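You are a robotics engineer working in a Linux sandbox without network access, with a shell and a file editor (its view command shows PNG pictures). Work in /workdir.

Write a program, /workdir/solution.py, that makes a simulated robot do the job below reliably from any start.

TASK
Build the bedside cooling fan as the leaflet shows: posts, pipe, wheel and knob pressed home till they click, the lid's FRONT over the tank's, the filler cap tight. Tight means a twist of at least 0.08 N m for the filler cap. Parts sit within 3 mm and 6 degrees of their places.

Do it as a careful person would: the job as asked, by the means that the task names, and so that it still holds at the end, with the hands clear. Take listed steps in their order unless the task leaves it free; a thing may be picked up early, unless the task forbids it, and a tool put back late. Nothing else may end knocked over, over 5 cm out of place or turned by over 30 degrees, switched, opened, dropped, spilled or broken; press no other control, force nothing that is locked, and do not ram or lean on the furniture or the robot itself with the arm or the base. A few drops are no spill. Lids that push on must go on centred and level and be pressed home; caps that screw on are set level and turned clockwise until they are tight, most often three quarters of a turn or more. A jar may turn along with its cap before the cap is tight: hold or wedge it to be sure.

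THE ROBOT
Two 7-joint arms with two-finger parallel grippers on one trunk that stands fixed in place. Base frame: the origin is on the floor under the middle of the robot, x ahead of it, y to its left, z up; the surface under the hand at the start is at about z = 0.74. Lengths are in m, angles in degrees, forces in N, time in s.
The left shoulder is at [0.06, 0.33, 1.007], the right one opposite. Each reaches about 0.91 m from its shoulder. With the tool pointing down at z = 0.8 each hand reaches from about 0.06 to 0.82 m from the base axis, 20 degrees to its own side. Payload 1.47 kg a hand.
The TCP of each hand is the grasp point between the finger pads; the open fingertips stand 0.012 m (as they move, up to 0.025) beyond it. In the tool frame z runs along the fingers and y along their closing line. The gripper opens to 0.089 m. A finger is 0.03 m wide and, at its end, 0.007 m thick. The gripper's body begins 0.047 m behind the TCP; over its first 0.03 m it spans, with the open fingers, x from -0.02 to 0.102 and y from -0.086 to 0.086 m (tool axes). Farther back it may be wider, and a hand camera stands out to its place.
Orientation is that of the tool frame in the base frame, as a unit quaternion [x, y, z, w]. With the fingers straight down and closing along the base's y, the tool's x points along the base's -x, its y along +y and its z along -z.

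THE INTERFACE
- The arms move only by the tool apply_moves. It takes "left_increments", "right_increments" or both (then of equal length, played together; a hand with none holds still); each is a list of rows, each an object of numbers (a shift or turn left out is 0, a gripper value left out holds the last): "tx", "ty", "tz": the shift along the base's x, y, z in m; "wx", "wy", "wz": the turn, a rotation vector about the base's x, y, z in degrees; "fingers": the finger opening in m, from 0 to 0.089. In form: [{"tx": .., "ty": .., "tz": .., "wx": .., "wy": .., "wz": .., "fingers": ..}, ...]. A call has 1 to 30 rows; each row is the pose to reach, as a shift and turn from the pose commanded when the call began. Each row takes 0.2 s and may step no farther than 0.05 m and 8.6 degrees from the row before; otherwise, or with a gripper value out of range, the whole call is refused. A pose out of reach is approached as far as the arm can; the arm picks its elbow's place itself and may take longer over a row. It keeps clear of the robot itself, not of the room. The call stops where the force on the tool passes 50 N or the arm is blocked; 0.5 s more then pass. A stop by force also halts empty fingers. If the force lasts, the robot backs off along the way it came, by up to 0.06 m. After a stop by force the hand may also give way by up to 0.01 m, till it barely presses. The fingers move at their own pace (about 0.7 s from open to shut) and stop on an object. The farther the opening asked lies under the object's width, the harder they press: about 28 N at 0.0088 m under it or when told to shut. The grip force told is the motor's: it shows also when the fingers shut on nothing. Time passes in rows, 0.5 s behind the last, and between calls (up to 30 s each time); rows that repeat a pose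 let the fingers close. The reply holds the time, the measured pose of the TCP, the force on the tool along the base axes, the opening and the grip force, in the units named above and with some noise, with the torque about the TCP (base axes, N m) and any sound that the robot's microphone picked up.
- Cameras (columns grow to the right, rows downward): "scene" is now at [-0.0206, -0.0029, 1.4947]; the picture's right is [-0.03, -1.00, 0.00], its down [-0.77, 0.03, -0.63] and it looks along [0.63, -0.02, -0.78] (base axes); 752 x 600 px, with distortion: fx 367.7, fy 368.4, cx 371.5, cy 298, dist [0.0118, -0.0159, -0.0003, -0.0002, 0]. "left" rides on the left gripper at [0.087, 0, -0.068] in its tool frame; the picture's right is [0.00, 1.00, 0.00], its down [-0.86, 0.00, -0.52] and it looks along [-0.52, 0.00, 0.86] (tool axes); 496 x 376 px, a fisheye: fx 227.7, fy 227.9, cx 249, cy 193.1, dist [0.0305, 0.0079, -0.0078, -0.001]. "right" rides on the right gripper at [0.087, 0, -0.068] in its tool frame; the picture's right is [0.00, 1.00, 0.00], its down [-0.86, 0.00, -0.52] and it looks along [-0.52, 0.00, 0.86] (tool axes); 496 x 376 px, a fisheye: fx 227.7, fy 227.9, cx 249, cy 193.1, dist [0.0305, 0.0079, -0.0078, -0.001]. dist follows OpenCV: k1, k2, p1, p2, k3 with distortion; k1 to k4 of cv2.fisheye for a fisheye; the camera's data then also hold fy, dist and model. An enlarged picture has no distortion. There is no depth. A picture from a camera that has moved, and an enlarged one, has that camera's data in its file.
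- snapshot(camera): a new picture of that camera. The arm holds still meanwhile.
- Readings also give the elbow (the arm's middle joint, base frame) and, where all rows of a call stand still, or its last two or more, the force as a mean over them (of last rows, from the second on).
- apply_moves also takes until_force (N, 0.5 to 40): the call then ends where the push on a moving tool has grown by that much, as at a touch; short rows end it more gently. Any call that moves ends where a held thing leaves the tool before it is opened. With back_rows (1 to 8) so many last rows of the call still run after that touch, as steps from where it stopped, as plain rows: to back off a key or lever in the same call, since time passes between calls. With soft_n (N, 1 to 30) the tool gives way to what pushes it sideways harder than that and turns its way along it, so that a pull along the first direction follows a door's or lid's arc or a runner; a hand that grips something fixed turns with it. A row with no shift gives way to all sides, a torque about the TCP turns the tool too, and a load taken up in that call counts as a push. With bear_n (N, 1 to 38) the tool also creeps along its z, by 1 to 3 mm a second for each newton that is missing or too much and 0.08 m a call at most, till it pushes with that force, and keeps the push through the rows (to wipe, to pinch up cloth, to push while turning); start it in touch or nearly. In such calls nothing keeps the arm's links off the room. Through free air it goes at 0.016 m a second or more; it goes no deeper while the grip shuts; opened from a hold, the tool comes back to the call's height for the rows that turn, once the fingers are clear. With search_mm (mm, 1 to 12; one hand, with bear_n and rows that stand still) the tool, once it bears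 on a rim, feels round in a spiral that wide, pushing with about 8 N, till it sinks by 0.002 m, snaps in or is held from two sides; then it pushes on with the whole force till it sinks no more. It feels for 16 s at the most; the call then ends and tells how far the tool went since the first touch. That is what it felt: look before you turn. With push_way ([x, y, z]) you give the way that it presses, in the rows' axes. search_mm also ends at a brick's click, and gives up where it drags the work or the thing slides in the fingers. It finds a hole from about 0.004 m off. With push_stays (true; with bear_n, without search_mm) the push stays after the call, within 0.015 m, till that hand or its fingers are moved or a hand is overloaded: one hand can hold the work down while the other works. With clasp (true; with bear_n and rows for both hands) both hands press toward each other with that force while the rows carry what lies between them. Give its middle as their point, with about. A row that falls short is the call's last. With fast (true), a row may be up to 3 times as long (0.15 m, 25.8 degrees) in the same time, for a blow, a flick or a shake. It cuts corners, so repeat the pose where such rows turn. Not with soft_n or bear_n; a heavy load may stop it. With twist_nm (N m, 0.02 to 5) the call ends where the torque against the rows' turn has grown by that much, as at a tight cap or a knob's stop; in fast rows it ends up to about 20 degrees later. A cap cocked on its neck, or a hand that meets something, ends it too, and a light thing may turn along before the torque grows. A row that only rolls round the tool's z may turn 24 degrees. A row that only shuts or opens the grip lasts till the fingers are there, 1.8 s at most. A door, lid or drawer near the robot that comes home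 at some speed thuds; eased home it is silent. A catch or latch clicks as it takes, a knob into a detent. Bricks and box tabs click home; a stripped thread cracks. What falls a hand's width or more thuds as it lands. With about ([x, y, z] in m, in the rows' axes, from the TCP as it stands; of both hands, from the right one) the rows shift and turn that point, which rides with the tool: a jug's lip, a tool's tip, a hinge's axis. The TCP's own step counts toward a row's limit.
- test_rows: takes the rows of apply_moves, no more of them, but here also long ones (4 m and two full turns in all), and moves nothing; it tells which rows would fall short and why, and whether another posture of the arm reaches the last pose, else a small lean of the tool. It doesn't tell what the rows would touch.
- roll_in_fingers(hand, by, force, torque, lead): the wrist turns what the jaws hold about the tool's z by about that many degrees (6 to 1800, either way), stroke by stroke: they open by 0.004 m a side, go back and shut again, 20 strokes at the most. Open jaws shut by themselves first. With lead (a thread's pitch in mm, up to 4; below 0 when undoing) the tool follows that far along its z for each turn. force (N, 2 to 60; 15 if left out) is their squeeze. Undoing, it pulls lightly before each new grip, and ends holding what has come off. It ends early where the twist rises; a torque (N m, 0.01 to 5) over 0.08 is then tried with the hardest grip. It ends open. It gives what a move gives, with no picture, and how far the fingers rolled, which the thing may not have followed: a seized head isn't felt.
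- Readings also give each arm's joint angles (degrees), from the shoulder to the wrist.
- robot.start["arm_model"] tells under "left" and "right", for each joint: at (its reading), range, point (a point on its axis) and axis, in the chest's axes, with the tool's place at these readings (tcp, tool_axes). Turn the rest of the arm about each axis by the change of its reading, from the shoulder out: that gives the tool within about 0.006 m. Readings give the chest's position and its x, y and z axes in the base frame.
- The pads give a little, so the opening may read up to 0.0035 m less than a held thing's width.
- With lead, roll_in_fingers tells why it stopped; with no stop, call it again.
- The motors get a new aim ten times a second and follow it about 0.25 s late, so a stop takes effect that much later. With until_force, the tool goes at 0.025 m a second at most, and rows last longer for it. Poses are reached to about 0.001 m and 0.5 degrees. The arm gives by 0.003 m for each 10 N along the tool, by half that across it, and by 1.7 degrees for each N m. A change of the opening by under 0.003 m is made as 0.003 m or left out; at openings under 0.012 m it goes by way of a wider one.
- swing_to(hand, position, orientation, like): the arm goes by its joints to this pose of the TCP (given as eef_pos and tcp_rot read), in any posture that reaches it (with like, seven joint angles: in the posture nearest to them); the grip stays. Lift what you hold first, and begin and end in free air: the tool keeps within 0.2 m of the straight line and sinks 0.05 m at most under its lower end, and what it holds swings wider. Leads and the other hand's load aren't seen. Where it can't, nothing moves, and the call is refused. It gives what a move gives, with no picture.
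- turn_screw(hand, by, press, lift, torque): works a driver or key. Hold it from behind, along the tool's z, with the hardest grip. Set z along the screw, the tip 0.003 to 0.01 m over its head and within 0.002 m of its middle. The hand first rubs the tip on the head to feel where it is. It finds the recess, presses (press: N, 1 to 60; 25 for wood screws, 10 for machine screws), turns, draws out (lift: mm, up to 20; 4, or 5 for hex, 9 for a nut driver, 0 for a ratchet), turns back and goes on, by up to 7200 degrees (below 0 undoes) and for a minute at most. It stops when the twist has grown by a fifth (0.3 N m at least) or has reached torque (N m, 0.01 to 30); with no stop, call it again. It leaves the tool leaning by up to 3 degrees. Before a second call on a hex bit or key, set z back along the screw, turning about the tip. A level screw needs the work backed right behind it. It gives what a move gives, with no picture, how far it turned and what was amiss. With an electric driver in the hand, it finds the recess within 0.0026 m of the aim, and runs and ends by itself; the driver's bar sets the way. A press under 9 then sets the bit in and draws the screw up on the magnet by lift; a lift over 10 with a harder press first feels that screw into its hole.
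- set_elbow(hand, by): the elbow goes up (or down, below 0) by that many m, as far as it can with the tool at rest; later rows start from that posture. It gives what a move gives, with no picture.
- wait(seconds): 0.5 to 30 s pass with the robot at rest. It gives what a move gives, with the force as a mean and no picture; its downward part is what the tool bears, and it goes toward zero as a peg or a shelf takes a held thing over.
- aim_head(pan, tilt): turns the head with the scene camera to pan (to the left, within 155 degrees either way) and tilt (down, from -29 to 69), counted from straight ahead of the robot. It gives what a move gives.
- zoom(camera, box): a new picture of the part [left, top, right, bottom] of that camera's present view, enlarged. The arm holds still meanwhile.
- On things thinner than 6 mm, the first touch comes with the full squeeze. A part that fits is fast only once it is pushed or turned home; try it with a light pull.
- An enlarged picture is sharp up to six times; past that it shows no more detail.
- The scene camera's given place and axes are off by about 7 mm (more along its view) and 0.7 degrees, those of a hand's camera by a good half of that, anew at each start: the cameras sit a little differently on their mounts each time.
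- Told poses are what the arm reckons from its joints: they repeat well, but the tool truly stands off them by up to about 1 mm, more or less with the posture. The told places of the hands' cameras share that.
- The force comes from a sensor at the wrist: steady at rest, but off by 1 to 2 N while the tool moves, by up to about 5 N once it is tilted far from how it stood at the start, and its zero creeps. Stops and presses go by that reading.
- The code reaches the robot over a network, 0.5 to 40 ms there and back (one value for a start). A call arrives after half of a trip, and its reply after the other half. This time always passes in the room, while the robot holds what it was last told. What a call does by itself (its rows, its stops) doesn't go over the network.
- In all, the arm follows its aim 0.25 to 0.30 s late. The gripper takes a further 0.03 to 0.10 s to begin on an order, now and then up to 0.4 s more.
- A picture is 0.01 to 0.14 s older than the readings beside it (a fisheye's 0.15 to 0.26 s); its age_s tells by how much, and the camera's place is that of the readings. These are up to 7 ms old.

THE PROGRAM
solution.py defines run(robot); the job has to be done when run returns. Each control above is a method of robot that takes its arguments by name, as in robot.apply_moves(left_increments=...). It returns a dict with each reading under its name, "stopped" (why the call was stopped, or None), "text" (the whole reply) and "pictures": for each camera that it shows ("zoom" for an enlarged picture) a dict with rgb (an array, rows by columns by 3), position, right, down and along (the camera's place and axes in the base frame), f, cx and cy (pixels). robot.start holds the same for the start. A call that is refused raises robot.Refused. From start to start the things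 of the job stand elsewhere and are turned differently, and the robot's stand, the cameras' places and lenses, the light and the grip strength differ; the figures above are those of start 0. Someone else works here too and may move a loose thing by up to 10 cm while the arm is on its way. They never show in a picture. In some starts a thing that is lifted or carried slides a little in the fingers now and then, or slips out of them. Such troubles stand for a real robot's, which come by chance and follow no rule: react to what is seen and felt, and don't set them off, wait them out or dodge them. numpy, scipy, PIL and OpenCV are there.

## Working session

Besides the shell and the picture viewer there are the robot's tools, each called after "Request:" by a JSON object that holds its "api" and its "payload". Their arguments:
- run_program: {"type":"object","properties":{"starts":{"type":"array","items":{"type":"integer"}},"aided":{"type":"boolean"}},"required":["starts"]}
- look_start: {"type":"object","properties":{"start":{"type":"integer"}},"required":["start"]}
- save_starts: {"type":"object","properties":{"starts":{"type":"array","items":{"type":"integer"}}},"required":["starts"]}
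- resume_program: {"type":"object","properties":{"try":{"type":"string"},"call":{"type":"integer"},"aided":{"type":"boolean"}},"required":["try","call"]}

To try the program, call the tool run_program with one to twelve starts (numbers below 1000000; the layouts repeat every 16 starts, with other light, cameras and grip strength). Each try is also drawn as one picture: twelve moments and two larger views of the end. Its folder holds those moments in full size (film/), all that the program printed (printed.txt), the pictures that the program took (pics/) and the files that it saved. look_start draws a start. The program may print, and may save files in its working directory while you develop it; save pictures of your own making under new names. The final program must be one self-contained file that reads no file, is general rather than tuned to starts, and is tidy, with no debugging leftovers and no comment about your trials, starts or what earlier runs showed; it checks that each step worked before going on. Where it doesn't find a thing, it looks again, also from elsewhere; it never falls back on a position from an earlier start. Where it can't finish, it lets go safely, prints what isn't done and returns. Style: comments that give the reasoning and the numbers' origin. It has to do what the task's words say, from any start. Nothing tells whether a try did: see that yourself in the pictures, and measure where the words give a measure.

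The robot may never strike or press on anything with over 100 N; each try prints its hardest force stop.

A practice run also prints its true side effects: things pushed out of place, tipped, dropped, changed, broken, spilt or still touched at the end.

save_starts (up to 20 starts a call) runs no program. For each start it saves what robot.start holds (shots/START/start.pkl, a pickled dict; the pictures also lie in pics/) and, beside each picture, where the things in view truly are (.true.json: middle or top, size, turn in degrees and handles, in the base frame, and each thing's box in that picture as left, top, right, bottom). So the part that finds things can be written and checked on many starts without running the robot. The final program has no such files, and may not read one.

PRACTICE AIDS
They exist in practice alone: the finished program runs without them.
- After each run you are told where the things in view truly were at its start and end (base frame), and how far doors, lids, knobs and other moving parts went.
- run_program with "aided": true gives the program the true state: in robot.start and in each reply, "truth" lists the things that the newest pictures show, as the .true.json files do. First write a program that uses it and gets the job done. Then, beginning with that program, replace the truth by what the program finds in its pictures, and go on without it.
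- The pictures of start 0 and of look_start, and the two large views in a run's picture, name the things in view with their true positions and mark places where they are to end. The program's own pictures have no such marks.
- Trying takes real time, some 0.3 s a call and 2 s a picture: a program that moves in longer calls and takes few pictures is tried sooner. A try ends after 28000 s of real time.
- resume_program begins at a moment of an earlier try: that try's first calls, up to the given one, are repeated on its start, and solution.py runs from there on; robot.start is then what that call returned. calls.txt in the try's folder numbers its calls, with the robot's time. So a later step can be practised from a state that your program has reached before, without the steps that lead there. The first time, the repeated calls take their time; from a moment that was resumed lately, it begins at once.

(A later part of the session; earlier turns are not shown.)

View /tmp/s131.png

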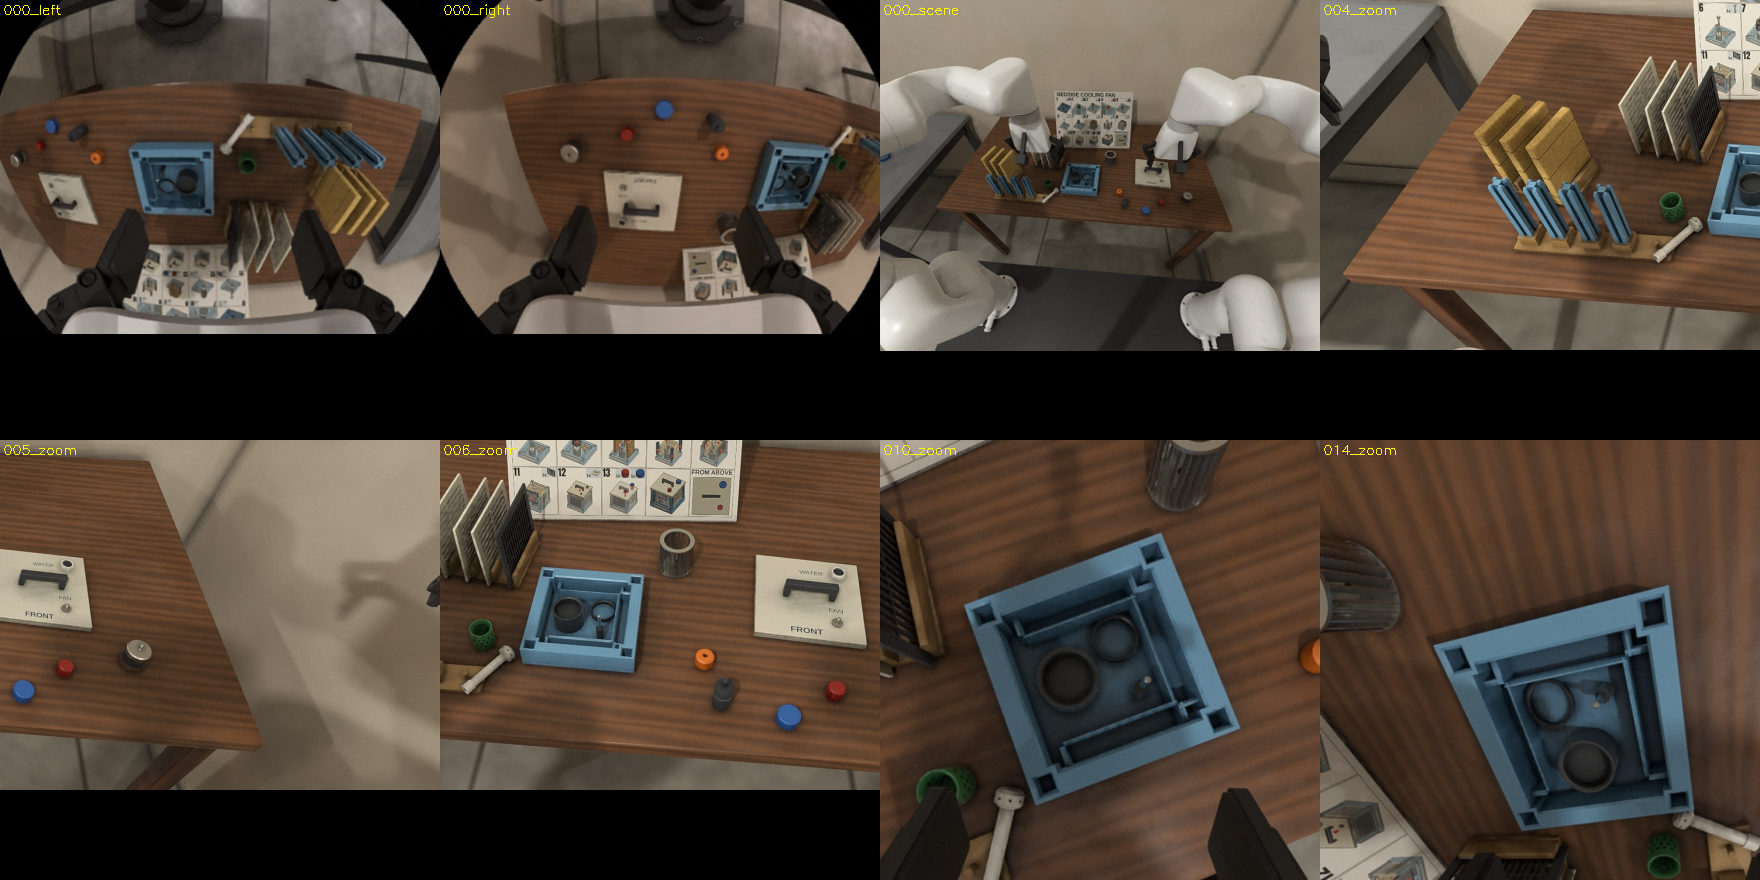

